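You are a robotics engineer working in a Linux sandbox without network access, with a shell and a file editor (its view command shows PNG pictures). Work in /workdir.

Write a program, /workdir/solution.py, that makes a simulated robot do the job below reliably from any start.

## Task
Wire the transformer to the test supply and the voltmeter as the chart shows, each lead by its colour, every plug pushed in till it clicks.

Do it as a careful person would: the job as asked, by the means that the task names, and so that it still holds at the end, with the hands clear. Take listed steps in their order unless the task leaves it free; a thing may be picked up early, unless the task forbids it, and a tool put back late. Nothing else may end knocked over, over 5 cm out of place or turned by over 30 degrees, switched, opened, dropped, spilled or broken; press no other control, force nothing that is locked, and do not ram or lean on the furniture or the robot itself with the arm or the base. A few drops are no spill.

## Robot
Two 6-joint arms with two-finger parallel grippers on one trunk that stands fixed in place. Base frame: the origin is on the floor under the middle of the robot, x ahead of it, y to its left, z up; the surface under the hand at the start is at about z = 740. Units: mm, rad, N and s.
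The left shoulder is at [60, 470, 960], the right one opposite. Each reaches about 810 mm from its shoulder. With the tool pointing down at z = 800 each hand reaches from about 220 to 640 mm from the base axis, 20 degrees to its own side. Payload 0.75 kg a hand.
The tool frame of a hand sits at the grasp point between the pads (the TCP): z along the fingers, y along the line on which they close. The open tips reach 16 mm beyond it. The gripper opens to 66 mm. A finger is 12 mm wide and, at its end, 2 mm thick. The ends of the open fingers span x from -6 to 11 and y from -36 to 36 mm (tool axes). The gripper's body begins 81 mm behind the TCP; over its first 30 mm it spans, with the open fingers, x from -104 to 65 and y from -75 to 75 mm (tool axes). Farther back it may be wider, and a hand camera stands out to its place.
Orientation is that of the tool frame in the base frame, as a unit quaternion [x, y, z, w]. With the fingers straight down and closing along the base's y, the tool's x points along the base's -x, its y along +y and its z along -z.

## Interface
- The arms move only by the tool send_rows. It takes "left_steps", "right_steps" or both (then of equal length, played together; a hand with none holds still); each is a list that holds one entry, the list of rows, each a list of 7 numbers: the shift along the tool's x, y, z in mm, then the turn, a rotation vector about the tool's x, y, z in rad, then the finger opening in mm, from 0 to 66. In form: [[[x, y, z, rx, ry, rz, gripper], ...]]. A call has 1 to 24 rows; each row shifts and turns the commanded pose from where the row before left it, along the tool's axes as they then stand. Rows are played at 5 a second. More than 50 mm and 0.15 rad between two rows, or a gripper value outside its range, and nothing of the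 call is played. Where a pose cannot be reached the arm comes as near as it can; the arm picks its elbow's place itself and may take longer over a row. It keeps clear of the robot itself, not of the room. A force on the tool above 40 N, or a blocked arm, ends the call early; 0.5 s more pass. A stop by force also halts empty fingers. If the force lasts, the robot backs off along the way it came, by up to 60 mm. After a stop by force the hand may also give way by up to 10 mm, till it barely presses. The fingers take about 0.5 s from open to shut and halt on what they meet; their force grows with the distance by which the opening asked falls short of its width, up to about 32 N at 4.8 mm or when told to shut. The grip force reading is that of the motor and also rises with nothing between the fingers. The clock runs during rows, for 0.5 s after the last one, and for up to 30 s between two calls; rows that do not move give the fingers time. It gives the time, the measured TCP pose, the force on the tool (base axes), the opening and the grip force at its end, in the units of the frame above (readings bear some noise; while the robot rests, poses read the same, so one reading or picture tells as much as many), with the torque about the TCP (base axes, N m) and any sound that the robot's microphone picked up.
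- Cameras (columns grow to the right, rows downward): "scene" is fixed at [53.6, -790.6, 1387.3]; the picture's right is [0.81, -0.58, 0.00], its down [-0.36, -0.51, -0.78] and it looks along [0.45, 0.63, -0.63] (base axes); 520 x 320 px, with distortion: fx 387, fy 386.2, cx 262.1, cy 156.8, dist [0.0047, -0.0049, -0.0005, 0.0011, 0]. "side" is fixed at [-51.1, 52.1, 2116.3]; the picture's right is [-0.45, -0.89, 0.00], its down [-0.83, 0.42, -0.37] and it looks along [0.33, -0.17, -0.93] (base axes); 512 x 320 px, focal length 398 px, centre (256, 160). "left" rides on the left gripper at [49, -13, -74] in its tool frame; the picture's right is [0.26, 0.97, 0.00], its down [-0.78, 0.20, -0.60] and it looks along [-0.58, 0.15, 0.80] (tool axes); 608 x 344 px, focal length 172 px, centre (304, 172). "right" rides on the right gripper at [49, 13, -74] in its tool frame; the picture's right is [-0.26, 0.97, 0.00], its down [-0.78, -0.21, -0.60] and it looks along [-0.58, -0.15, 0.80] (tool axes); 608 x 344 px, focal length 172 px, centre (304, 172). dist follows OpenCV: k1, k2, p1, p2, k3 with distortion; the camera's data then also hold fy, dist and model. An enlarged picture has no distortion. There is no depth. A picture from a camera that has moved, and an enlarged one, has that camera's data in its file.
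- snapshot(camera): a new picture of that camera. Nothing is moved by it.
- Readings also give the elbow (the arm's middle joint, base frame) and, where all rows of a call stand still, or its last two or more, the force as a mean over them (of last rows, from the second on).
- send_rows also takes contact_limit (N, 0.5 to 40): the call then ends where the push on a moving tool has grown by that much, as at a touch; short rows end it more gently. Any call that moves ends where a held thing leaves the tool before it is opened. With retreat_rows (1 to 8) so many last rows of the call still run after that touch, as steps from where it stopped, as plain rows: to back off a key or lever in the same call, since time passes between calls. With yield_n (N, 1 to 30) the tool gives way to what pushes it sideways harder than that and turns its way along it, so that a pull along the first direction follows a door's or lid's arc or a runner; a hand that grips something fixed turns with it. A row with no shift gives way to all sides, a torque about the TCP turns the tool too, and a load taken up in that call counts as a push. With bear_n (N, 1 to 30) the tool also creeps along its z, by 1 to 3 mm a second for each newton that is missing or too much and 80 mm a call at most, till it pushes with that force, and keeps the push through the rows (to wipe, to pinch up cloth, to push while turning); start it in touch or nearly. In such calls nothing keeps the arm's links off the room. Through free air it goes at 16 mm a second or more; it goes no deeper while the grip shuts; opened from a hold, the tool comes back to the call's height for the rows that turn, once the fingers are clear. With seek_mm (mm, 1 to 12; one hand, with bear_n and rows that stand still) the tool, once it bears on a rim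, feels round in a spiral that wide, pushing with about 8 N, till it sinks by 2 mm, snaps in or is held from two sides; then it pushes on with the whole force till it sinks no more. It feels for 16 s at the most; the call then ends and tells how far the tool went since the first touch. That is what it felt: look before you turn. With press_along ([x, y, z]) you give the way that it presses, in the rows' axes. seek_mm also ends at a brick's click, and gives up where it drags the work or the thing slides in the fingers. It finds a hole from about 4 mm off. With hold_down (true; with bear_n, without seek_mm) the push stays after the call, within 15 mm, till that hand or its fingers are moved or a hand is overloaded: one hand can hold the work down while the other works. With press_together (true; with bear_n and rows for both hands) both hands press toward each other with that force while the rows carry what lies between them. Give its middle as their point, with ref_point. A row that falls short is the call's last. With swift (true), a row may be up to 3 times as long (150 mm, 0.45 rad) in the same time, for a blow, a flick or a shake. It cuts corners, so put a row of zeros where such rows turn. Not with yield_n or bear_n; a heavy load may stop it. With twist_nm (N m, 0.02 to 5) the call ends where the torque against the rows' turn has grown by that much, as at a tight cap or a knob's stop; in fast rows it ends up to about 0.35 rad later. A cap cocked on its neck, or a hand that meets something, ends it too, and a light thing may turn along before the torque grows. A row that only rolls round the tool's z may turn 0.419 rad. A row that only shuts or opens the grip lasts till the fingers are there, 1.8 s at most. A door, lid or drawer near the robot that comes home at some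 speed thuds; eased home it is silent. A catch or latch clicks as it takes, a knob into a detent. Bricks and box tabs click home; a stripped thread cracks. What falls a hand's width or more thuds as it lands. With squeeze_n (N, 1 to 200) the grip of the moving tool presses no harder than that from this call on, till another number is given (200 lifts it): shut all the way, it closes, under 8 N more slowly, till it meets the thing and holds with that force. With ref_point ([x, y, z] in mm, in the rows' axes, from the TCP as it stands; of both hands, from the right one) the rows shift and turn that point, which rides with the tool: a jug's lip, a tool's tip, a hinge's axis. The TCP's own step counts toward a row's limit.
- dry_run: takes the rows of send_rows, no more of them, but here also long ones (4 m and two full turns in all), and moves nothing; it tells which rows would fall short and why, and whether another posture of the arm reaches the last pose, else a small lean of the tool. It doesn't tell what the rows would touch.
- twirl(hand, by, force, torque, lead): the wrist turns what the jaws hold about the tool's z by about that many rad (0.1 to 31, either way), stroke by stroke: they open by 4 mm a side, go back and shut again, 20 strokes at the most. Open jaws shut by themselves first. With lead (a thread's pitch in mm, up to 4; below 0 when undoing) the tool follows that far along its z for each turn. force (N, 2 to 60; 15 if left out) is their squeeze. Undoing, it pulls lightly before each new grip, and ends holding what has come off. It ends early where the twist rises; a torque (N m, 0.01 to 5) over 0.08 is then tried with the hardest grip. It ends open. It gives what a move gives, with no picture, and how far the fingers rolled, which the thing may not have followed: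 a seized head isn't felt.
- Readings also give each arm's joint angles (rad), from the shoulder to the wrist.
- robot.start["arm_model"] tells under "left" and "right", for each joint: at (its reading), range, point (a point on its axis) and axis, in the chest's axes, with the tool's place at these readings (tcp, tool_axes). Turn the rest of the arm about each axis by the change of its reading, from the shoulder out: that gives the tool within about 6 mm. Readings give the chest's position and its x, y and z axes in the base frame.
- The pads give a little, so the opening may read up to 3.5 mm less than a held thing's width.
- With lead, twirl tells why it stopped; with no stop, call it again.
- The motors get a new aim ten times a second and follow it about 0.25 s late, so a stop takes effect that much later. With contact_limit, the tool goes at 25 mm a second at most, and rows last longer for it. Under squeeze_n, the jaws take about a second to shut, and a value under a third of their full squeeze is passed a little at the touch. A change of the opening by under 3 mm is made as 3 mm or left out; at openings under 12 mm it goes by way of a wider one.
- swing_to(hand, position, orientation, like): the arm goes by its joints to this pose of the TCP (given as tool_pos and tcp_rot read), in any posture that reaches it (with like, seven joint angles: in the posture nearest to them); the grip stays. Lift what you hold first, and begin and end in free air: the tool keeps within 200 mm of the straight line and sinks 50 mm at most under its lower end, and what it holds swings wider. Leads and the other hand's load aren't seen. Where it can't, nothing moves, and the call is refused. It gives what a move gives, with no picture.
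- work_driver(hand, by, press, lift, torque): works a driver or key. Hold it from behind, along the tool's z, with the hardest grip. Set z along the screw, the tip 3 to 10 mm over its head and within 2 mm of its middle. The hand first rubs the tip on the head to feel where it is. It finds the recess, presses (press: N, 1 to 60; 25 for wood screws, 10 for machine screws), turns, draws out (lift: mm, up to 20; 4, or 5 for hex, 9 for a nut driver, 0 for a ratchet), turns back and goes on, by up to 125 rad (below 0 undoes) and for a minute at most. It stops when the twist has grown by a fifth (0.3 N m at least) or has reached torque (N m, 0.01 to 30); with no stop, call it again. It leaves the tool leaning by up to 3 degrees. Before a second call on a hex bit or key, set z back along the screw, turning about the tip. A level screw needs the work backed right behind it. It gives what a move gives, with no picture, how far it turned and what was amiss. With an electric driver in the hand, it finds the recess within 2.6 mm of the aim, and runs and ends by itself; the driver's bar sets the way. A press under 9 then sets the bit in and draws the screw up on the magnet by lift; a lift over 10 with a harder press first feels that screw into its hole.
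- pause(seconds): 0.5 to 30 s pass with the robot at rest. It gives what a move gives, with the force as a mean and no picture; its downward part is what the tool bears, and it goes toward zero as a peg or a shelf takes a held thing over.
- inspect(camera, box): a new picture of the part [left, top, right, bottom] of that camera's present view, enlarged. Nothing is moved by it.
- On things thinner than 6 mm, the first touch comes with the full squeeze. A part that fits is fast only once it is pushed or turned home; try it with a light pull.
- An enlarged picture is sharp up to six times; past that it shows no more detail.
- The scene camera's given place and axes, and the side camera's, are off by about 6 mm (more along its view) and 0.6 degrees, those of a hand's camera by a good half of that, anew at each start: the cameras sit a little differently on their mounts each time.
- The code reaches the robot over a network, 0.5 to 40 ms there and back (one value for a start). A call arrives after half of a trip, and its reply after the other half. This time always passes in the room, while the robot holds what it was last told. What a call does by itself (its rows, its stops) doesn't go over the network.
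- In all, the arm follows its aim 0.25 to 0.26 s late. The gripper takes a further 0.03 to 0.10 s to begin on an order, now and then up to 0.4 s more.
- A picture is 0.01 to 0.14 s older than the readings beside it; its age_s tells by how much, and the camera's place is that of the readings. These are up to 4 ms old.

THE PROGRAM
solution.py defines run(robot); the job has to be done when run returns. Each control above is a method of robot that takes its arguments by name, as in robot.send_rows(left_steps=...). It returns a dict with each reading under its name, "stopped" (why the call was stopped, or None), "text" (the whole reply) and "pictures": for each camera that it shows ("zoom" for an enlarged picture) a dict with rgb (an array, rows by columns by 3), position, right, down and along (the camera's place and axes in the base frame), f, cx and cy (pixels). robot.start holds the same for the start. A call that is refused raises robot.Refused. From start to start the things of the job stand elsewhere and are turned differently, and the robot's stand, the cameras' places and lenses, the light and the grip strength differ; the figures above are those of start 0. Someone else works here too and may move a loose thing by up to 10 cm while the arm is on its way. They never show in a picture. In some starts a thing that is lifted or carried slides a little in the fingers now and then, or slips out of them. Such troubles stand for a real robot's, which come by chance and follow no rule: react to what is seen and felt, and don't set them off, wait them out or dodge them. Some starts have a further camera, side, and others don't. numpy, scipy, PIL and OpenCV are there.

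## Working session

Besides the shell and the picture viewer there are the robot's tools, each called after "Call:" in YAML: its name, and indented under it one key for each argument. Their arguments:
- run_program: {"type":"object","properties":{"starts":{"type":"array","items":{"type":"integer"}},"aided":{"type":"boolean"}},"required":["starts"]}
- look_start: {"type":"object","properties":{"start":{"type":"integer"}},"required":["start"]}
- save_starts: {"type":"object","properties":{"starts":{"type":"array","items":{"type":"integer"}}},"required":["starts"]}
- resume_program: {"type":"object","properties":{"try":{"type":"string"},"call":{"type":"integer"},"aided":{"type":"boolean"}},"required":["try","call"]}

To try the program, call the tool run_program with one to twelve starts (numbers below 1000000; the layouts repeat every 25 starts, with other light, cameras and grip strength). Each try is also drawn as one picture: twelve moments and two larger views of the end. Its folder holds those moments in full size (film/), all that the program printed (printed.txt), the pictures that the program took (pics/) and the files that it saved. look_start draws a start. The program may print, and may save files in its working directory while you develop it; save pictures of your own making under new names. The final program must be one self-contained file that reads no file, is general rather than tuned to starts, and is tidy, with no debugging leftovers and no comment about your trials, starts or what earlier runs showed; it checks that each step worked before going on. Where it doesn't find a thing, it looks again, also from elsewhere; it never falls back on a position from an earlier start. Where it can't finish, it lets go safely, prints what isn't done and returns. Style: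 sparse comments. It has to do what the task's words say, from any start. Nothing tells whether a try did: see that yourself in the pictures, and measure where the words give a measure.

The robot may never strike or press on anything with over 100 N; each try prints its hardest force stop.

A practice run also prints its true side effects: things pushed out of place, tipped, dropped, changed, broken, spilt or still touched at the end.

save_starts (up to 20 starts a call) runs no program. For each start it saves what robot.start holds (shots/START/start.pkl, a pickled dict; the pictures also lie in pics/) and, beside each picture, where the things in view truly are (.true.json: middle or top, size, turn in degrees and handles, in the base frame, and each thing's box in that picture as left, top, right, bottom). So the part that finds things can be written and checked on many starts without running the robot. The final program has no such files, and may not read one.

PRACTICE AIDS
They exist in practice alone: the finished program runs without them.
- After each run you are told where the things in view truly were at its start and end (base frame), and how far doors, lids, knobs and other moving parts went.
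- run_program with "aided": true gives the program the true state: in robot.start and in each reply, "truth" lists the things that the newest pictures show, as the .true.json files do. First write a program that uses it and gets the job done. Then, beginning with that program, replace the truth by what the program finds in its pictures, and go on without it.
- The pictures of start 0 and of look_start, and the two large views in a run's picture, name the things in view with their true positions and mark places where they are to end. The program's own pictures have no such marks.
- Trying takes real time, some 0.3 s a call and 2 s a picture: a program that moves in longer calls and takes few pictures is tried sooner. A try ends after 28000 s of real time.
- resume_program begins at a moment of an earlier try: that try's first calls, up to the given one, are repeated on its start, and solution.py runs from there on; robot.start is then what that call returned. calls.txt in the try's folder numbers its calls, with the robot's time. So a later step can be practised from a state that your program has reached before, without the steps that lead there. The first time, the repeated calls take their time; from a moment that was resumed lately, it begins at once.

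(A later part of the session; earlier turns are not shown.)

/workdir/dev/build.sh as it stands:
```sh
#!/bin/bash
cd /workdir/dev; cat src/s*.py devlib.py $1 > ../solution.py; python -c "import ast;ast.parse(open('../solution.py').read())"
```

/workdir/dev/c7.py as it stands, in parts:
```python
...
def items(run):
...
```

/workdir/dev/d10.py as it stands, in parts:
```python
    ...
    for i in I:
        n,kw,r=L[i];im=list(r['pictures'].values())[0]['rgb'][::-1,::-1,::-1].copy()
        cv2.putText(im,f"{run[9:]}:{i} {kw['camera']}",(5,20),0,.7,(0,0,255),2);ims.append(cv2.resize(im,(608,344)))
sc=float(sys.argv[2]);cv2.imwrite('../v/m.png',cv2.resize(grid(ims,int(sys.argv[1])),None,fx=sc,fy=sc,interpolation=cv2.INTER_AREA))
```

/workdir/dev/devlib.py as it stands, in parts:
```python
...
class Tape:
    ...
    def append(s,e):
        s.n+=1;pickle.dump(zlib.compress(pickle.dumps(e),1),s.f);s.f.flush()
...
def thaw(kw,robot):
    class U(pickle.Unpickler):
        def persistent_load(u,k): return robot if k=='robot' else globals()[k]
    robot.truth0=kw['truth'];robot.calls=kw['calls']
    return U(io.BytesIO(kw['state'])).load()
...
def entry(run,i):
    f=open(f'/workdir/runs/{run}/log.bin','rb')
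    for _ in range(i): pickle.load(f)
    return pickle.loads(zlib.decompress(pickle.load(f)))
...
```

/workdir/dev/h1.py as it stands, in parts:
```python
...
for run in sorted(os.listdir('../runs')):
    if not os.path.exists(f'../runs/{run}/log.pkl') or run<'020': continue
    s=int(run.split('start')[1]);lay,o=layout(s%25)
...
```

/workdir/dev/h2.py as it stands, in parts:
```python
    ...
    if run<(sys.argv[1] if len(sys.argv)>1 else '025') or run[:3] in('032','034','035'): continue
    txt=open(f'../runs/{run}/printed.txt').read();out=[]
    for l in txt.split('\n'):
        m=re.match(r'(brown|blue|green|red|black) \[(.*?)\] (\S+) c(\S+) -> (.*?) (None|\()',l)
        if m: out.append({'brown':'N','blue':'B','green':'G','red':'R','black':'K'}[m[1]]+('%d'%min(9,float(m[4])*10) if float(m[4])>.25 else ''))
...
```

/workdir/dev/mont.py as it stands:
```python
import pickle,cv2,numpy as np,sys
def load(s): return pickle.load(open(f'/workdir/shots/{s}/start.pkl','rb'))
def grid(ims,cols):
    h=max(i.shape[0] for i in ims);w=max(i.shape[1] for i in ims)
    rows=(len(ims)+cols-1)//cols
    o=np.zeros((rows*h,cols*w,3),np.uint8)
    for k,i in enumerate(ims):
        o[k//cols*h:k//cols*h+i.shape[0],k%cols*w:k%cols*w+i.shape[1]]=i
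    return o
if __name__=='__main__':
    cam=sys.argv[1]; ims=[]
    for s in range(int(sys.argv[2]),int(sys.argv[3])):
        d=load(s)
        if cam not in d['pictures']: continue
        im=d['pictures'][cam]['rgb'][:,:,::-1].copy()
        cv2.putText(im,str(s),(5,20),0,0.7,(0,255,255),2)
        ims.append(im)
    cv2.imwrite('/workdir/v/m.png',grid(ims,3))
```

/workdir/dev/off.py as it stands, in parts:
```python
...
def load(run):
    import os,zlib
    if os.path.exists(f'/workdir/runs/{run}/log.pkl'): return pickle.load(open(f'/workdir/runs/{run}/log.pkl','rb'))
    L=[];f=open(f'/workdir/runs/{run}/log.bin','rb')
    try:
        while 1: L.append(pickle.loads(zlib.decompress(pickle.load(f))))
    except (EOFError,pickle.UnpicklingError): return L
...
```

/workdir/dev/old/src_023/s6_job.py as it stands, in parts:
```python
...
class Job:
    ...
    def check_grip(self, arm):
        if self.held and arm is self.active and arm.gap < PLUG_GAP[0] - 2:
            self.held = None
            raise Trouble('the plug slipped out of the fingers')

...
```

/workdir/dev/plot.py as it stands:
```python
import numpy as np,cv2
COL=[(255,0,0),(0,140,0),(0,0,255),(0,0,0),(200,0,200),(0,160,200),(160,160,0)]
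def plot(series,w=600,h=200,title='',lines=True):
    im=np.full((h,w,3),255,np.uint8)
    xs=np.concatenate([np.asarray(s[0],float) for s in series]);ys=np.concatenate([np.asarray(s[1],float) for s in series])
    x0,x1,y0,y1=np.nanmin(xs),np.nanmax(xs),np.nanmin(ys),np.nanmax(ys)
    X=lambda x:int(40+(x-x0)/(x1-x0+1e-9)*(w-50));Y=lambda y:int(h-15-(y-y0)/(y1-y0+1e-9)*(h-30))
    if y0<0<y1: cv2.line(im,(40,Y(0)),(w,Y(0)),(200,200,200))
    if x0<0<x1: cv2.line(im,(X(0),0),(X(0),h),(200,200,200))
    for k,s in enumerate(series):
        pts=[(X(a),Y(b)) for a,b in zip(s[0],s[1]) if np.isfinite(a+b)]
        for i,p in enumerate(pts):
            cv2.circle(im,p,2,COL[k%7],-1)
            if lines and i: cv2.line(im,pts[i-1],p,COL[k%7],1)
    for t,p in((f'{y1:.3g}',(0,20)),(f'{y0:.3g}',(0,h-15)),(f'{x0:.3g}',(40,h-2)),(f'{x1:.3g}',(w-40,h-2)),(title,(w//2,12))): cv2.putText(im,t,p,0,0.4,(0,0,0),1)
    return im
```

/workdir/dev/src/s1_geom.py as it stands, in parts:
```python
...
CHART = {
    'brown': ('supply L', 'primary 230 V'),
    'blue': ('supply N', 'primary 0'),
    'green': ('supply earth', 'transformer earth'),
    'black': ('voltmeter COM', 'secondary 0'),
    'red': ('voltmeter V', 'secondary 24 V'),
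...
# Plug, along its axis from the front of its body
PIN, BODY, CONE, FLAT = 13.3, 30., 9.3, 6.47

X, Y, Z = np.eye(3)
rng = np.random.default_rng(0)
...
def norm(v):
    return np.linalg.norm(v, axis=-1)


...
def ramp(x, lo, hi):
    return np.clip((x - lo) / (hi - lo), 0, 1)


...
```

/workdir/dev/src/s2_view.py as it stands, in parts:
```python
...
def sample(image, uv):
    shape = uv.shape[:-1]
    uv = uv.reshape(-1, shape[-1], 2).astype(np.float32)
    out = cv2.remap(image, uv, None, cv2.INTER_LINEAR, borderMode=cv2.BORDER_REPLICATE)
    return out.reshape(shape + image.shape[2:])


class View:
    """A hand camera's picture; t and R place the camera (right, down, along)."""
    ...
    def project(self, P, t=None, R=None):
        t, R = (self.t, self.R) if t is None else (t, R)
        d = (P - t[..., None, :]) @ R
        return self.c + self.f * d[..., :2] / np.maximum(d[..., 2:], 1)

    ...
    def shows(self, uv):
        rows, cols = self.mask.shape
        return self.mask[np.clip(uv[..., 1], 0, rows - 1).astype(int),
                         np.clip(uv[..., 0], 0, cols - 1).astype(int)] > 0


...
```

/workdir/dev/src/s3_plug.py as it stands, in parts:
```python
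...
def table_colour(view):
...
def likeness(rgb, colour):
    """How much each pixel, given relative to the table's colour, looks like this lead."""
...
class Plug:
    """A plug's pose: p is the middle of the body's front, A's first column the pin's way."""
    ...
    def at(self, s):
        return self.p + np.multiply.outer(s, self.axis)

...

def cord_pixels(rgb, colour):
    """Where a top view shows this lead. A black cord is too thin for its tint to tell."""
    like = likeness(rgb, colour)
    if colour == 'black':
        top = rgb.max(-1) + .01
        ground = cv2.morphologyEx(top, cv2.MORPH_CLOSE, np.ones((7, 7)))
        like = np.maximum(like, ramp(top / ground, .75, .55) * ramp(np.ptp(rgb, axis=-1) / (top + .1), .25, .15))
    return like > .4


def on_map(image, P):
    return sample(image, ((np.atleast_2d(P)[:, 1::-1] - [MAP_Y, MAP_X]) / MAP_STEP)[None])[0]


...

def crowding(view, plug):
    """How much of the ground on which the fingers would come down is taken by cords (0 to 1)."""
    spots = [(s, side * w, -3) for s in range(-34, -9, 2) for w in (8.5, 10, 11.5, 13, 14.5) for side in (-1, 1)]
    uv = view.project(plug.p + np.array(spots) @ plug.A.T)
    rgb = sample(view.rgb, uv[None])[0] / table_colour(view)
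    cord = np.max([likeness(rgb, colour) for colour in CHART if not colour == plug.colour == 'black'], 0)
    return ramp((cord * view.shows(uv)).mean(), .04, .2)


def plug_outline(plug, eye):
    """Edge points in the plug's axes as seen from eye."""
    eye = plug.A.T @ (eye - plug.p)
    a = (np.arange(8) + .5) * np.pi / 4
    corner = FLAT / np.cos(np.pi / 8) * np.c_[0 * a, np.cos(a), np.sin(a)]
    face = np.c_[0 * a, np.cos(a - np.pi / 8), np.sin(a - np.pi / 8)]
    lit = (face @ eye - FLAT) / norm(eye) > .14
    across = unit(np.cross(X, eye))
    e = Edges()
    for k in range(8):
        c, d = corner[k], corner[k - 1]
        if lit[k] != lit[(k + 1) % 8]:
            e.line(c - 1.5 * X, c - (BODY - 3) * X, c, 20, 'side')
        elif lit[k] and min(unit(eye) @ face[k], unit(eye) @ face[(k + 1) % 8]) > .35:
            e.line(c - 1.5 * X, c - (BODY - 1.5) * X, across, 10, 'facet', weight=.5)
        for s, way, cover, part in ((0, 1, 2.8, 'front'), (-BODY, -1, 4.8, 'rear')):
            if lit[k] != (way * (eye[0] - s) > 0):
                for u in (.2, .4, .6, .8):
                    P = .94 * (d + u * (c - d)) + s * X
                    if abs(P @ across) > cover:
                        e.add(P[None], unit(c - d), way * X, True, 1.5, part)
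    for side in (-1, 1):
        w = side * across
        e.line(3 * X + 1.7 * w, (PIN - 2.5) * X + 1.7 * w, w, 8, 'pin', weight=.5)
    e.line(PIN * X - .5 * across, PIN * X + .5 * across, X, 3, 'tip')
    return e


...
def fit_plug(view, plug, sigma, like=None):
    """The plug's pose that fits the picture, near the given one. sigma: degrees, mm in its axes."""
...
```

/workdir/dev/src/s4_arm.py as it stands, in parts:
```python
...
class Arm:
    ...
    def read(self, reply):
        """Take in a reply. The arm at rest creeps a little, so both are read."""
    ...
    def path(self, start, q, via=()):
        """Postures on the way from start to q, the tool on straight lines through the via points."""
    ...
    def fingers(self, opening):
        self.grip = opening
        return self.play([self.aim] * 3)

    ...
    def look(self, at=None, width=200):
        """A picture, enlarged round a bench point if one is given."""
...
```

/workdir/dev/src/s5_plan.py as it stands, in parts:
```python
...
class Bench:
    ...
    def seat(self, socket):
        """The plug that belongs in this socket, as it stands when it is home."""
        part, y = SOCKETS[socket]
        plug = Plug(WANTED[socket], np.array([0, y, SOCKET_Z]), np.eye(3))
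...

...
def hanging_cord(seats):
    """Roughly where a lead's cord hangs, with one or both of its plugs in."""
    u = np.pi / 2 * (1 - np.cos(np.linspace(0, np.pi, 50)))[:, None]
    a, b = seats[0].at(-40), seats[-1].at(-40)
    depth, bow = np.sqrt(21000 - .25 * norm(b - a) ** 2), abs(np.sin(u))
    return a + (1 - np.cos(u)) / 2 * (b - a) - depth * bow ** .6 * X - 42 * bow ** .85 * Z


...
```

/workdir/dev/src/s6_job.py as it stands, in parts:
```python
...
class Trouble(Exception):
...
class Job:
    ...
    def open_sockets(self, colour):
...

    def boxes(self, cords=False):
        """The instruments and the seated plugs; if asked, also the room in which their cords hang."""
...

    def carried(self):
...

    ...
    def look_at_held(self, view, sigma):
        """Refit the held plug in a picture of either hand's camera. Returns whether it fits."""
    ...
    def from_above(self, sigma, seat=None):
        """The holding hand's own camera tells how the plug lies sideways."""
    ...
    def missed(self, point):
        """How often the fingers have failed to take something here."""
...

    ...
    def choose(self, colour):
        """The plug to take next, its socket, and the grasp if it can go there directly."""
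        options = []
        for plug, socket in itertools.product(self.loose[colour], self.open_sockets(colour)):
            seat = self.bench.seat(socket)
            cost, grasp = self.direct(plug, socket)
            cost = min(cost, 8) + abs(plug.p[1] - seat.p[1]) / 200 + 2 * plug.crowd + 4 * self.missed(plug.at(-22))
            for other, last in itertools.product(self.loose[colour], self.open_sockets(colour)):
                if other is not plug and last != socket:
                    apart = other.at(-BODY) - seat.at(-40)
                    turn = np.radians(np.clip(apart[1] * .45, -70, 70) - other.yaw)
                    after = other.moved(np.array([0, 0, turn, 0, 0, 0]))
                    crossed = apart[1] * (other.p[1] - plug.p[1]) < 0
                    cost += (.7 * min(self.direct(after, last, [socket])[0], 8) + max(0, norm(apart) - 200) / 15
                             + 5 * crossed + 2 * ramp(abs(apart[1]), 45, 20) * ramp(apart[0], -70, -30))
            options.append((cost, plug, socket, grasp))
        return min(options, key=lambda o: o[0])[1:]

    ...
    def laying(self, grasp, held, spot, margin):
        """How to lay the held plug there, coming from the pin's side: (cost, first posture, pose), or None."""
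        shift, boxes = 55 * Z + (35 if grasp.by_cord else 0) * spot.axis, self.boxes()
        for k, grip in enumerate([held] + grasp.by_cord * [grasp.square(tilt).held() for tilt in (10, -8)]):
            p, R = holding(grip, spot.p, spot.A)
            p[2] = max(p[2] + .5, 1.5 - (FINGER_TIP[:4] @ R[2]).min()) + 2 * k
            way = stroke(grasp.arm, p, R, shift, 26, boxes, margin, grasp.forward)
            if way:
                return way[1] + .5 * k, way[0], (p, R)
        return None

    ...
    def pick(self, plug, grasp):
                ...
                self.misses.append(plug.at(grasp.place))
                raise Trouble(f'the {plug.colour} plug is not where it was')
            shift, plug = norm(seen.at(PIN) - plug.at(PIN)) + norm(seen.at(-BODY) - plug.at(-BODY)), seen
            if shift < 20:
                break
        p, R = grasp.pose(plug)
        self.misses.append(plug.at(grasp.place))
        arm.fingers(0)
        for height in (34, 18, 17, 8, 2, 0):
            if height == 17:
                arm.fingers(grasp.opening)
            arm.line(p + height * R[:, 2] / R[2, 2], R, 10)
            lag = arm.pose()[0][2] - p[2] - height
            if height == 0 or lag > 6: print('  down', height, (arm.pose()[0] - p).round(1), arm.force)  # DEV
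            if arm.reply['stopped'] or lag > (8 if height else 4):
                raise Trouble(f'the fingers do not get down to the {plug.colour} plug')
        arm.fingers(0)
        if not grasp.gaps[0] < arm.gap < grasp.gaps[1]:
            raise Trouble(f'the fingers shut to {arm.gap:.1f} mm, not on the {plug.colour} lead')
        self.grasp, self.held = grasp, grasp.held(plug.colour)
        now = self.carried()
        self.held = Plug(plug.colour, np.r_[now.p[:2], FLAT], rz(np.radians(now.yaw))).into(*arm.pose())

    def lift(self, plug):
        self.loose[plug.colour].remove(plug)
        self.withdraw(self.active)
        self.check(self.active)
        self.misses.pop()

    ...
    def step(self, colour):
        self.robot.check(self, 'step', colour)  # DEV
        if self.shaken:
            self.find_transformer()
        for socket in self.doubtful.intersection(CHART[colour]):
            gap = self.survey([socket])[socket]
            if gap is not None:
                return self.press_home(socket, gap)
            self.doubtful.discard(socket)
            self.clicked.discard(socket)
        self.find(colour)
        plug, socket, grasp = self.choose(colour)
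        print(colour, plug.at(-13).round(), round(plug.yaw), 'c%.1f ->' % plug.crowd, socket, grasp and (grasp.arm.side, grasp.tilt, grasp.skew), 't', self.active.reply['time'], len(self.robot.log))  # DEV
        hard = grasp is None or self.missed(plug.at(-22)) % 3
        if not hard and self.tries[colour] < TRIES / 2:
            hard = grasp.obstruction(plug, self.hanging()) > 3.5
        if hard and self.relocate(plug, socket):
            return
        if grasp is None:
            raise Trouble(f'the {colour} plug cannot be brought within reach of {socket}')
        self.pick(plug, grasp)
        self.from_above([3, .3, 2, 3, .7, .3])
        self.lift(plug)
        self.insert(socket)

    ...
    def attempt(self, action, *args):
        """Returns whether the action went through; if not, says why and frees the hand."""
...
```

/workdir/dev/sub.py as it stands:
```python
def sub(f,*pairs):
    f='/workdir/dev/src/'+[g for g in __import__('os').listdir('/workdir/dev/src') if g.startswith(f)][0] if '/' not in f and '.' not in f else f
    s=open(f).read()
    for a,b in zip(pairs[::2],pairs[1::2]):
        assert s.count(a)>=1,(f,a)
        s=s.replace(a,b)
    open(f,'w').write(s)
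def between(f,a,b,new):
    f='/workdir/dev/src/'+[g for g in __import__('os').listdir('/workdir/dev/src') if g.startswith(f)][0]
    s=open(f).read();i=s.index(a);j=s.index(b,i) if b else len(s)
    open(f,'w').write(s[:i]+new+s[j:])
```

View /workdir/v/m.png

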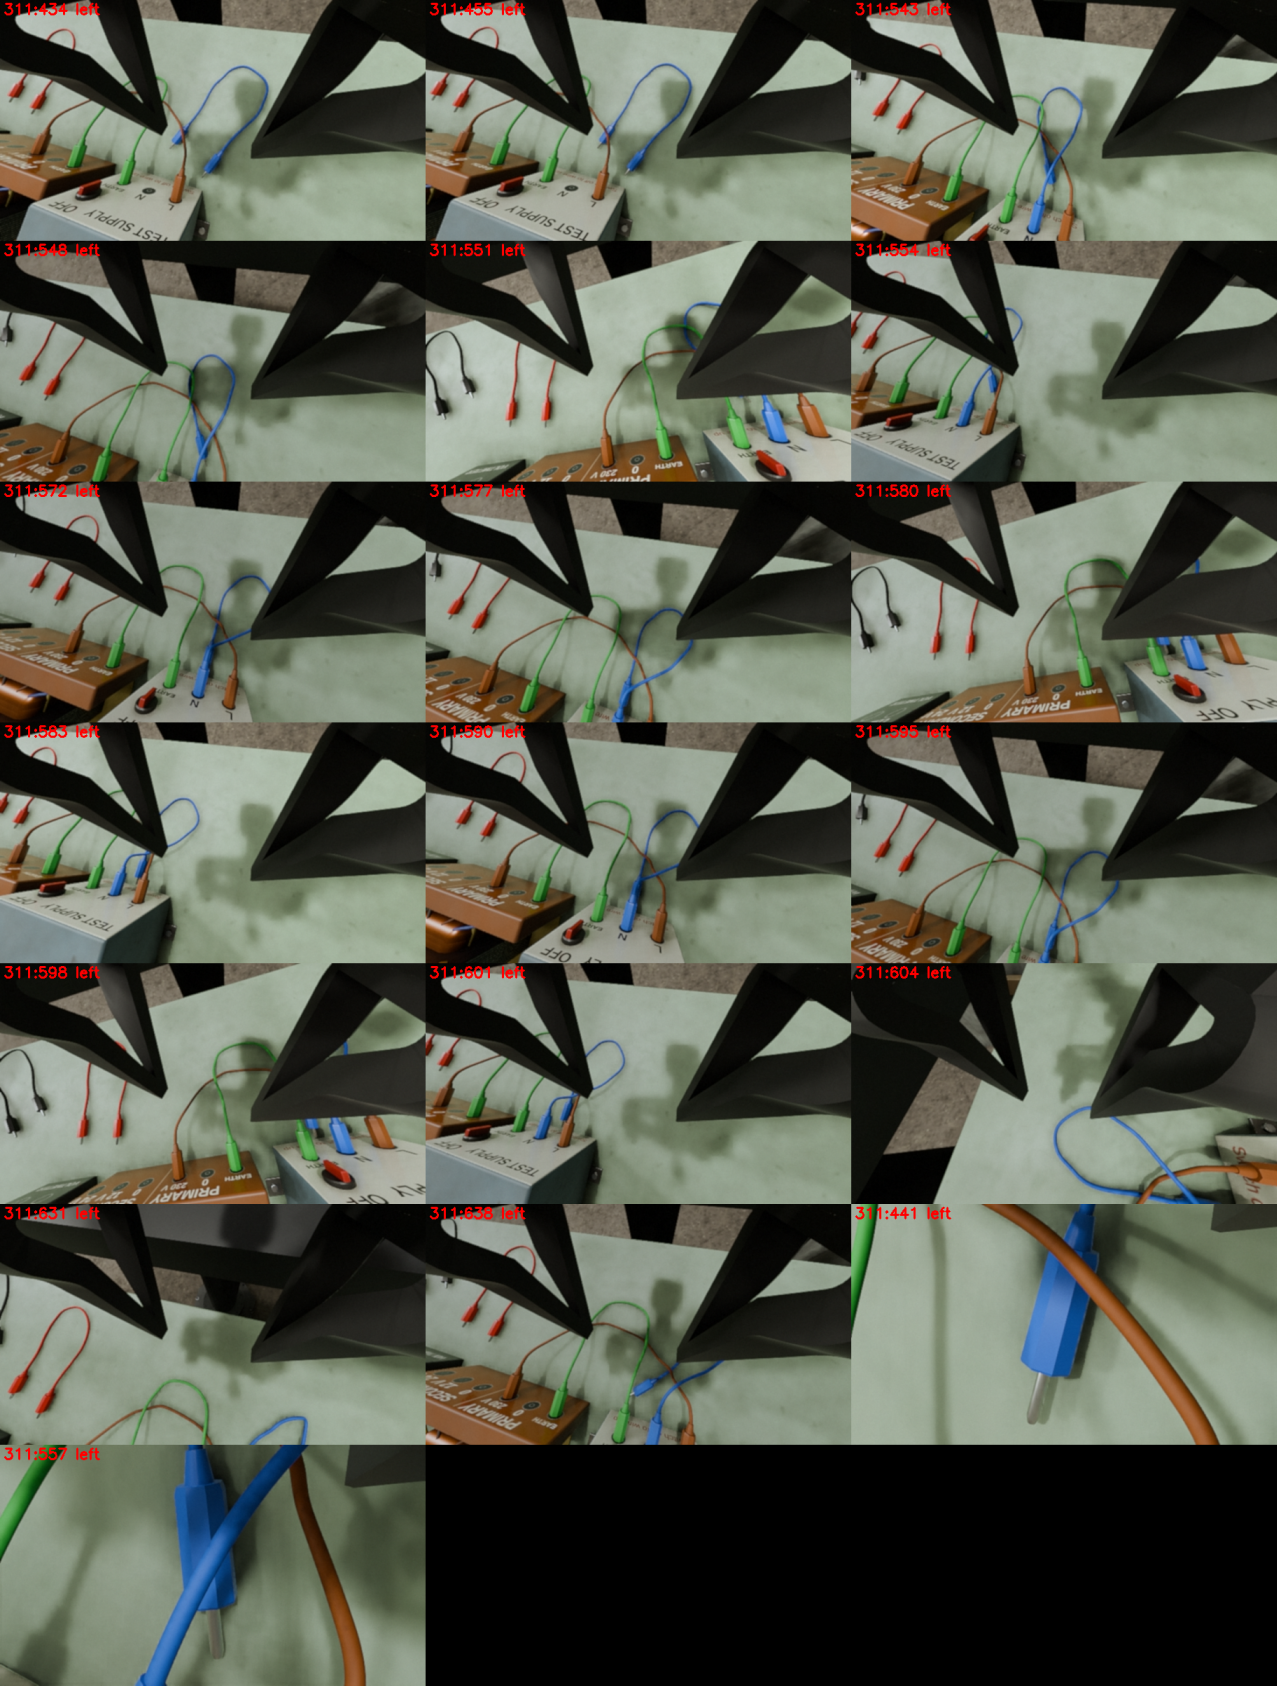

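```bash
cd /workdir/dev; cat > k2.py <<'E'
exec(open('off.py').read())
import os,re
out=[]
for run in sorted(os.listdir('../runs')):
    if run<'027' or run[:3] in('032','034','035') or not os.path.exists(f'../runs/{run}/log.pkl'): continue
    lines=[l for l in open(f'../runs/{run}/printed.txt') if l.strip()];L=None
    starts=[i for i,l in enumerate(lines) if re.match(r'(brown|blue|green|red|black) \[',l)]+[len(lines)]
    for a,b in zip(starts,starts[1:]):
        blk=lines[a:b];m=re.match(r'  see (\w+) .* c(\S+) .*?(\d+)$',blk[1].rstrip()) if len(blk)>1 else None
        if not m: continue
        res=''.join('F' if '40 N' in l and 'STOP' in l else ('D' if 'get down' in l else 'S' if 'shut' in l else 's' if 'slip' in l else 'p' if 'click' in l else '!') if l.startswith('setback') else '' for l in blk)
        if float(m[2])<.25 and res in('','p','s'): continue
        L=L or load(run);i=int(m[3]);j=i
        while L[j][0]!='inspect': j-=1
        k=next((k for k in range(i,i+16) if L[k][0]=='inspect'),None)
        out.append(dict(run=run,i=i,res=res,c=float(m[2]),colour=m[1],note=L[i][1],pic=L[j][2]['pictures']['zoom'],pic2=k and L[k][2]['pictures']['zoom'],note2=k and L[k+1][1]))
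pickle.dump(out,open('picks.pkl','wb'));print(len(out))
ims=[]
for o in sorted(out,key=lambda o:o['res']==''):
    im=o['pic']['rgb'][::-1,::-1,::-1];h,w=im.shape[:2];im=cv2.resize(im[:,w//2-h//2-20:w//2+h//2+20],(160,144),interpolation=cv2.INTER_AREA)
    cv2.putText(im,f"{o['run'][1:3]}.{int(o['run'][9:])%25} {o['c']} {o['res']}",(2,138),0,.5,(0,0,200) if o['res'] else (0,0,0),1+bool(o['res']));ims.append(im)
cv2.imwrite('../v/m.png',grid(ims,9))
E
python k2.py
```

```text
68
```

View /workdir/v/m.png

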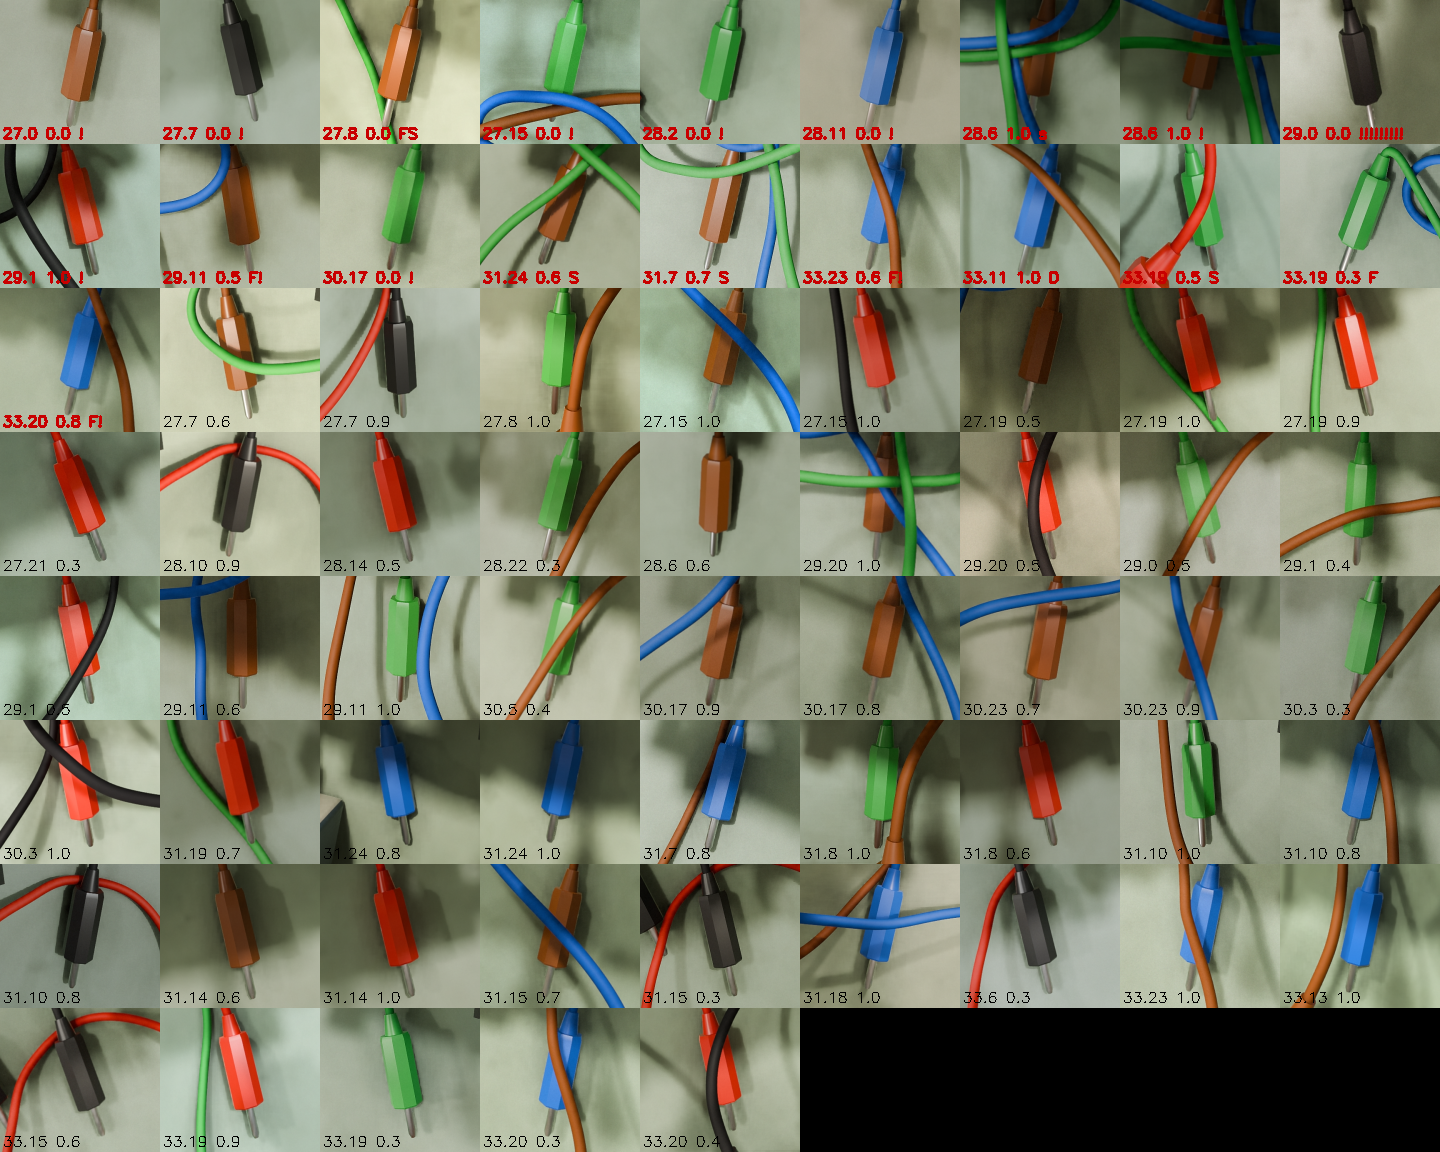

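```bash
cd /workdir/dev; cat > k3.py <<'E'
exec(open('off.py').read())
out=[o for o in pickle.load(open('picks.pkl','rb')) if o['pic2'] and o['c']>.25 or o['res'].startswith('F') and o['pic2']]
ims=[]
for o in sorted(out,key=lambda o:o['res']==''):
    im=o['pic2']['rgb'][::-1,::-1,::-1];h,w=im.shape[:2];im=cv2.resize(im[:,w//2-h//2-20:w//2+h//2+20],(160,144),interpolation=cv2.INTER_AREA)
    cv2.putText(im,f"{o['run'][1:3]}.{int(o['run'][9:])%25} {o['c']} {o['res']}",(2,138),0,.5,(0,0,200) if o['res'] else (0,0,0),1+bool(o['res']));ims.append(im)
cv2.imwrite('../v/m.png',grid(ims,9))
E
python k3.py
```

```text
(no output)
```

View /workdir/v/m.png

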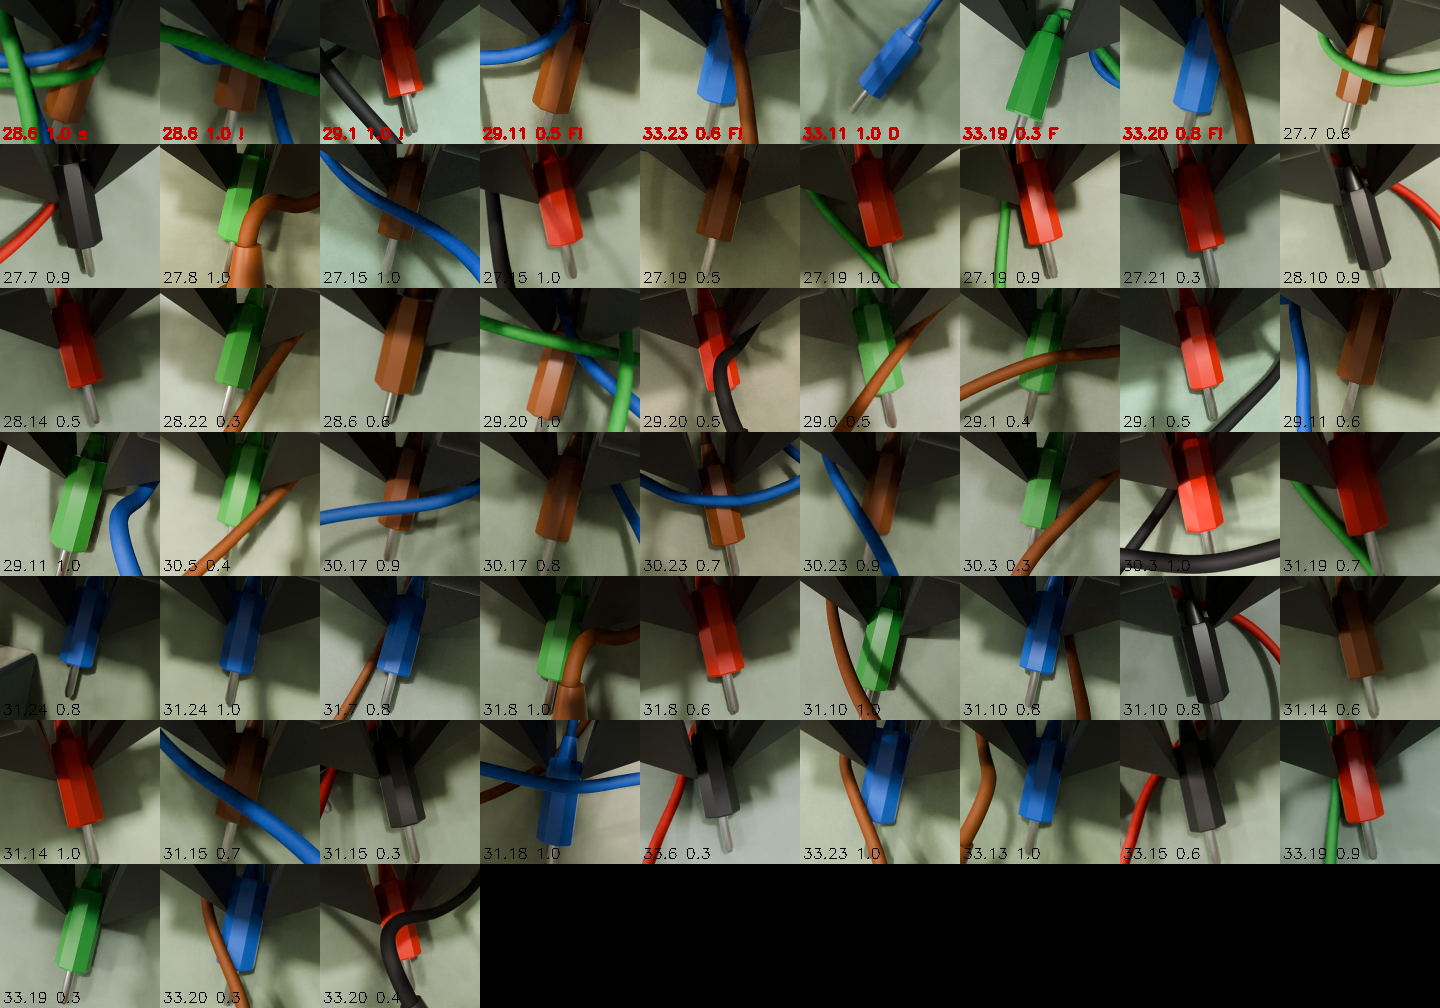

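```bash
cd /workdir/dev; cat > k4.py <<'E'
exec(open('off.py').read())
import os,re
out=[]
for run in sorted(os.listdir('../runs')):
    if run<'027' or run[:3] in('032','034','035') or not os.path.exists(f'../runs/{run}/log.pkl'): continue
    L=load(run);pics=[]
    for i,(n,kw,r) in enumerate(L):
        if n=='plug' and list(kw['sigma'])==[3,.3,2,3,.7,.3]:
            F=any(L[j][2] and L[j][2].get('stopped') for j in range(i,i+4))
            pic=dict(L[i-1][2]['pictures']['zoom']);pic['rgb']=cv2.imencode('.png',pic['rgb'])[1]
            out.append(dict(run=run,i=i,F=F,pic=pic,note={k:v for k,v in kw.items() if k!='mask'}))
    del L
pickle.dump(out,open('grips.pkl','wb'));print(len(out))
E
time python k4.py
cat > k5.py <<'E'
exec(open('off.py').read())
def caught(view,plug):
    s,w=np.meshgrid(np.arange(-24,-41,-1),np.arange(-12,12.1,.5),indexing='ij')
    uv=view.project(plug.at(s)+w[...,None]*plug.A[:,1]+7*Z)
    rgb=cv2.GaussianBlur(sample(view.rgb,uv),(0,0),.5)/table_colour(view)
    rows=view.shows(uv[:,24]);best=(0,0,'')
    for colour in CHART:
        if colour in(plug.colour,'black'): continue
        like=cv2.blur(likeness(rgb,colour),(4,1))[rows]>.6
        inside=like[:,abs(w[0])<7].any(1).mean();out=like[len(like)//2:,abs(w[0])>10].any(1).mean()
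        best=max(best,(inside,out,colour))
    return best+(rows.sum(),)
G=pickle.load(open('grips.pkl','rb'));res=[]
for g in G:
    pic=dict(g['pic']);pic['rgb']=cv2.imdecode(pic['rgb'],1);n=g['note'];v=View(pic,n['t'],n['R'])
    res.append((caught(v,Plug(n['colour'],n['p'],n['A'])),g,pic))
res.sort(key=lambda r:-r[0][0]-.3*r[1]['F']);ims=[]
print(np.bincount([r[0][3] for r in res]))
for c,g,pic in res[:36]:
    im=pic['rgb'][::-1,::-1,::-1];h,w=im.shape[:2];im=cv2.resize(im[:,w//2-h//2-20:w//2+h//2+20],(160,144),interpolation=cv2.INTER_AREA)
    cv2.putText(im,f"{g['run'][1:3]}.{int(g['run'][9:])%25} {c[0]:.1f} {c[1]:.1f} {c[2][:3]}",(2,138),0,.45,(0,0,200) if g['F'] else (0,0,0),1+bool(g['F']));ims.append(im)
cv2.imwrite('../v/m.png',grid(ims,9))
E
python k5.py
```

```text
443
[  0   0   0   0   0   0   0   0   1   8  34  74  97 143  75  11]
real	0m15.443s
user	0m6.749s
sys	0m2.791s
```

View /workdir/v/m.png

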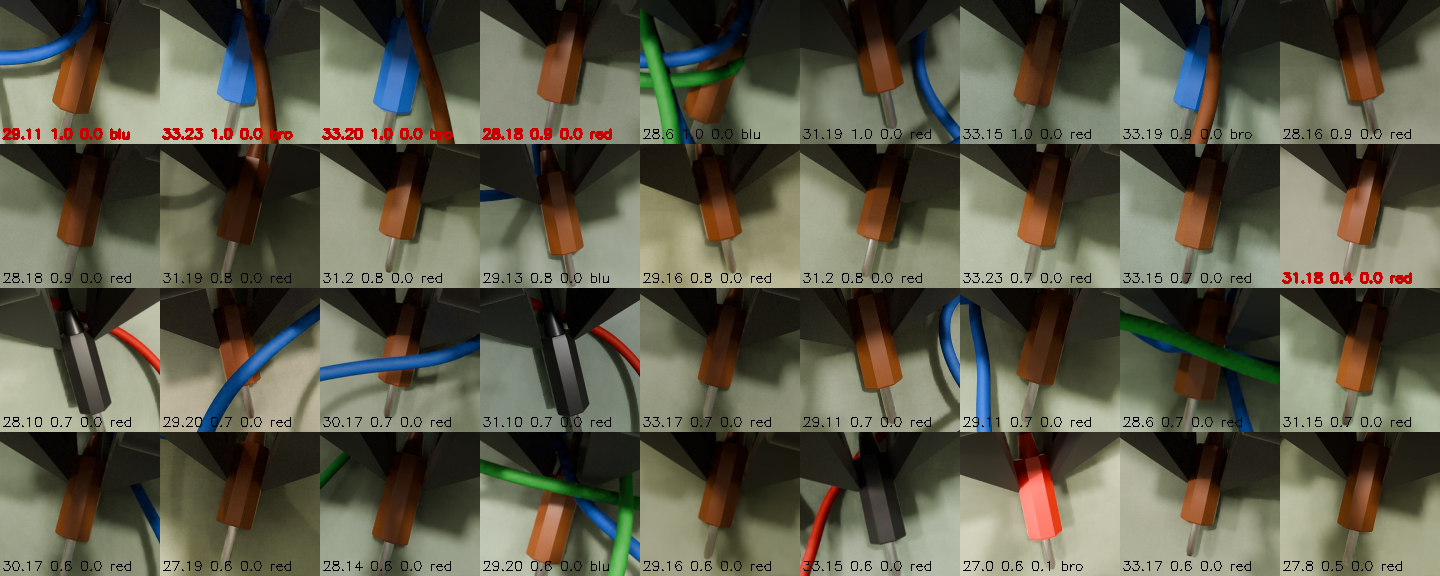

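```bash
cd /workdir/dev; python - <<'E'
from sub import *
between('s3',"def crowding(view, plug):","def plug_outline(",'''def patch(view, plug, along, across, height):
    """A level piece of the picture in a plug's axes, relative to the table's colour, and where it is seen."""
    uv = view.project(plug.at(along)[:, None] + np.outer(across, plug.A[:, 1]) + height * Z)
    return cv2.GaussianBlur(sample(view.rgb, uv), (0, 0), .5) / table_colour(view), view.shows(uv)


def crowding(view, plug):
    """How much of the ground on which the fingers would come down is taken by cords (0 to 1)."""
    across = np.arange(-24, 24.1, 1.5)
    rgb, seen = patch(view, plug, np.arange(-34, -9, 1.5), across, -3)
    likes = [likeness(rgb, colour) for colour in CHART if colour != 'black']
    if plug.colour != 'black':
        likes.append(likeness(rgb, 'black') * thin_and_dark(rgb))
    return ramp((np.max(likes, 0) * seen)[:, abs(abs(across) - 11.5) < 3.6].mean(), .04, .2)


def cord_in_grip(view, plug):
    """Whether another lead runs through between the fingers that hold this plug."""
    rgb, seen = patch(view, plug, np.arange(-40, -23), np.arange(-8, 8.1, .5), 7)
    # In the fingers' shade, neither black nor the two reddish leads can be told apart.
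    alike = {plug.colour, 'black'} | ({'red', 'brown'} if plug.colour in ('red', 'brown') else set())
    rows = seen.all(1)
    return rows.sum() > 6 and any((cv2.blur(likeness(rgb, colour), (4, 1))[rows, 2:-2] > .6).any(1).mean() > .85
                                  for colour in set(CHART) - alike)


''')
between('s3',"def cord_pixels(","def on_map(",'''def thin_and_dark(rgb):
    top = rgb.max(-1) + .01
    return ramp(top / cv2.morphologyEx(top, cv2.MORPH_CLOSE, np.ones((7, 7))), .75, .55)


def cord_pixels(rgb, colour):
    """Where a top view shows this lead. A black cord is too thin for its tint to tell."""
    like = likeness(rgb, colour)
    if colour == 'black':
        like = np.maximum(like, thin_and_dark(rgb) * ramp(np.ptp(rgb, axis=-1) / (rgb.max(-1) + .11), .25, .15))
    return like > .4


''')
E
cat > k5.py <<'E'
exec(open('off.py').read())
for g in pickle.load(open('grips.pkl','rb')):
    pic=dict(g['pic']);pic['rgb']=cv2.imdecode(pic['rgb'],1);n=g['note'];v=View(pic,n['t'],n['R'])
    if cord_in_grip(v,Plug(n['colour'],n['p'],n['A'])): print(g['run'],g['i'],g['F'])
o2=[]
for o in sorted(pickle.load(open('picks.pkl','rb')),key=lambda o:o['res']==''):
    n=o['note'];v=View(o['pic'],n['t'],n['R']);v.mask=n['mask']
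    p=fit_plug(v,Plug(n['colour'],n['p'],n['A']),n['sigma'])
    o2.append(f"{o['run'][1:3]}.{int(o['run'][9:])%25} {o['c']}>{crowding(v,p):.1f}")
for k in range(0,len(o2),9): print(' | '.join(o2[k:k+9]))
E
python k5.py
```

```text
028_start56 565 False
029_start61 344 True
033_start123 273 True
033_start619 453 False
033_start920 311 True
27.0 0.0>0.0 | 27.7 0.0>0.0 | 27.8 0.0>0.0 | 27.15 0.0>0.0 | 28.2 0.0>0.0 | 28.11 0.0>0.0 | 28.6 1.0>1.0 | 28.6 1.0>1.0 | 29.0 0.0>0.0
29.1 1.0>1.0 | 29.11 0.5>0.5 | 30.17 0.0>0.0 | 31.24 0.6>0.6 | 31.7 0.7>0.8 | 33.23 0.6>0.6 | 33.11 1.0>1.0 | 33.19 0.5>0.3 | 33.19 0.3>0.2
33.20 0.8>0.9 | 27.7 0.6>0.7 | 27.7 0.9>1.0 | 27.8 1.0>1.0 | 27.15 1.0>1.0 | 27.15 1.0>1.0 | 27.19 0.5>0.0 | 27.19 1.0>0.7 | 27.19 0.9>1.0
27.21 0.3>0.0 | 28.10 0.9>1.0 | 28.14 0.5>0.5 | 28.22 0.3>0.5 | 28.6 0.6>0.1 | 29.20 1.0>1.0 | 29.20 0.5>0.3 | 29.0 0.5>0.6 | 29.1 0.4>0.3
29.1 0.5>0.6 | 29.11 0.6>0.0 | 29.11 1.0>1.0 | 30.5 0.4>0.3 | 30.17 0.9>1.0 | 30.17 0.8>0.9 | 30.23 0.7>0.6 | 30.23 0.9>1.0 | 30.3 0.3>0.4
30.3 1.0>1.0 | 31.19 0.7>0.6 | 31.24 0.8>0.0 | 31.24 1.0>0.0 | 31.7 0.8>0.6 | 31.8 1.0>1.0 | 31.8 0.6>0.0 | 31.10 1.0>1.0 | 31.10 0.8>0.7
31.10 0.8>1.0 | 31.14 0.6>0.0 | 31.14 1.0>0.0 | 31.15 0.7>0.7 | 31.15 0.3>0.5 | 31.18 1.0>1.0 | 33.6 0.3>0.5 | 33.23 1.0>1.0 | 33.13 1.0>1.0
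33.15 0.6>0.9 | 33.19 0.9>1.0 | 33.19 0.3>0.0 | 33.20 0.3>0.2 | 33.20 0.4>0.2
```

```bash
cd /workdir/dev; python - <<'E'
from sub import *
sub('s1',"PIN, BODY, CONE, FLAT = 13.3, 30., 9.3, 6.47\n","PIN, BODY, CONE, FLAT = 13.3, 30., 9.3, 6.47\nCORD = 290.\n")
sub('s5',"np.sqrt(21000 - .25 * norm(b - a) ** 2)","np.sqrt(CORD ** 2 - norm(b - a) ** 2) / 2")
sub('s6',
"""        for height in (34, 18, 17, 8, 2, 0):
            if height == 17:
                arm.fingers(grasp.opening)
""","""        snug = plug.crowd > .15
        for k, height in enumerate((34, 17, 13, 12.5, 7, 2, 0) if snug else (34, 24, 18, 17, 8, 2, 0)):
            if k == 3:
                arm.fingers(19 + abs(grasp.skew) / 4 if snug else grasp.opening)
""",
"""    def lift(self, plug):
""","""    def check_grip(self):
        view = self.active.look(self.carried().at(-9), 170)
        view.mask = view.open
        if cord_in_grip(view, self.carried()):
            self.held = None
            raise Trouble('another cord has got between the fingers')
        self.look_at_held(view, [3, .3, 2, 3, .7, .3])

    def lift(self, plug):
""",
"        self.from_above([3, .3, 2, 3, .7, .3])\n","        self.check_grip()\n",
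"""            cost = min(cost, 8) + abs(plug.p[1] - seat.p[1]) / 200 + 2 * plug.crowd + 4 * self.missed(plug.at(-22))
""","""            cost = min(cost, 8) + abs(plug.p[1] - seat.p[1]) / 200 + 2 * plug.crowd
            cost += 4 * max(0, self.missed(plug.at(-22)) - 1)
""",
"""        shift, boxes = 55 * Z + (35 if grasp.by_cord else 0) * spot.axis, self.boxes()
""","""        shift, boxes = 55 * Z + (35 if grasp.by_cord else 0) * spot.axis, self.boxes()
        place = min(grasp.place, -BODY - CONE)
        for socket in self.seated.intersection(CHART[spot.colour]):
            if norm(spot.at(place) - self.bench.seat(socket).at(-40)) > CORD + place + 15:
                return None
""")
E
cat >> devlib.py <<'E'
def resume(r,run,i):
    import os
    if os.path.exists(f'/workdir/runs/{run}/log.bin'): kw=entry(run,i)[1]
    else: kw=pickle.load(open(f'/workdir/runs/{run}/log.pkl','rb'))[i][1]
    job,args=thaw(kw,r);job.pressed=getattr(job,'pressed',[])
    return job,args
E
cat > calls.py <<'E'
exec(open('off.py').read())
for run in sys.argv[1:]:
    L=load(run);print(run,[(i,k['calls']) for i,(n,k,r) in enumerate(L) if n=='check' and k['name']=='step'])
E
python calls.py 033_start920 033_start123 033_start311 033_start619
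```

```text
033_start920 [(82, 62), (174, 119), (289, 192), (321, 218), (429, 284), (581, 382), (664, 436), (753, 492), (846, 550), (939, 611), (1028, 667)]
033_start123 [(72, 57), (157, 110), (246, 167), (283, 196), (401, 266), (497, 326), (600, 390), (699, 451), (783, 504), (867, 557), (956, 613)]
033_start311 [(73, 57), (176, 125), (261, 179), (344, 232), (431, 287), (453, 304), (540, 358), (570, 381), (588, 392), (625, 422), (723, 484), (803, 536), (890, 591), (973, 644)]
033_start619 [(70, 56), (168, 116), (255, 171), (338, 224), (431, 282), (525, 341), (618, 399), (641, 417), (678, 446), (715, 475), (817, 541), (851, 568), (888, 598), (989, 660), (1087, 720)]
```

```bash
cd /workdir/dev; cat > mk.py <<'E'
# mk.py run:index ... : saves the checkpoints by robot time, for exp14
exec(open('off.py').read())
import os
os.makedirs('ck',exist_ok=True)
for a in sys.argv[1:]:
    run,i=a.split(':');i=int(i);L=load(run);j=i
    while L[j][2] is None: j-=1
    pickle.dump(L[i][1],open('ck/%.1f.pkl'%L[j][2]['time'],'wb'));print(run,L[i][1]['calls'],L[j][2]['time'])
E
python mk.py 033_start920:289 033_start123:246 033_start311:431 033_start619:168
cat > exp14.py <<'E'
def main(r):
    import glob
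    f=min(glob.glob('/workdir/dev/ck/*.pkl'),key=lambda f:abs(float(f.split('/')[-1][:-4])-r.start['time']))
    job,(colour,)=thaw(pickle.load(open(f,'rb')),r);job.pressed=getattr(job,'pressed',[])
    for k in range(6):
        if job.open_sockets(colour): job.attempt(job.step,colour)
E
./build.sh exp14.py
```

```text
033_start920 192 173.0
033_start123 167 156.3
033_start311 287 288.4
033_start619 116 104.7
```

Call:
resume_program:
  try: "033_start920"
  call: 192

```text
start 920: the program ran to its end; ended at 345 s after 162 calls; force stops 0; side effects: none; picture: runs/036_start920/film.png
truly, at the start (base frame, mm): brown lead middle [334.0, 13.0, 743.0]; brown plug middle [440.0, 51.0, 746.0], turned -89.0 degrees; brown plug middle [441.0, -21.0, 746.0], turned -89.0 degrees; blue lead middle [315.0, 113.0, 743.0]; blue plug middle [407.0, 177.0, 746.0], turned -74.0 degrees; blue plug middle [427.0, 108.0, 746.0], turned -74.0 degrees; green lead middle [348.0, -91.0, 743.0]; green plug middle [460.0, -92.0, 746.0], turned -110.0 degrees; green plug middle [436.0, -160.0, 746.0], turned -110.0 degrees; black lead middle [259.0, -326.0, 744.0]; black plug middle [376.0, -311.0, 747.0], turned -100.0 degrees; black plug middle [348.0, -392.0, 746.0], turned -108.0 degrees; red lead middle [356.0, -288.0, 743.0]; red plug middle [468.0, -275.0, 746.0], turned -102.0 degrees; red plug middle [452.0, -346.0, 746.0], turned -100.0 degrees; rewound transformer middle [587.0, -100.0, 792.0], turned -90.0 degrees
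truly, at the end (base frame, mm): brown lead middle [420.0, 37.0, 766.0]; brown plug middle [507.0, 153.0, 788.0], turned -89.0 degrees; brown plug middle [507.0, -80.0, 788.0], turned -91.0 degrees; blue lead middle [409.0, 35.0, 764.0]; blue plug middle [507.0, 115.0, 788.0], turned -90.0 degrees; blue plug middle [506.0, -43.0, 788.0], turned -92.0 degrees; green lead middle [348.0, -91.0, 743.0]; green plug middle [460.0, -92.0, 746.0], turned -110.0 degrees; green plug middle [436.0, -160.0, 746.0], turned -110.0 degrees; black lead middle [259.0, -326.0, 744.0]; black plug middle [376.0, -311.0, 747.0], turned -100.0 degrees; black plug middle [348.0, -392.0, 746.0], turned -108.0 degrees; red lead middle [356.0, -288.0, 743.0]; red plug middle [468.0, -275.0, 746.0], turned -102.0 degrees; red plug middle [452.0, -346.0, 746.0], turned -100.0 degrees; rewound transformer middle [587.0, -100.0, 792.0], turned -90.0 degrees
```

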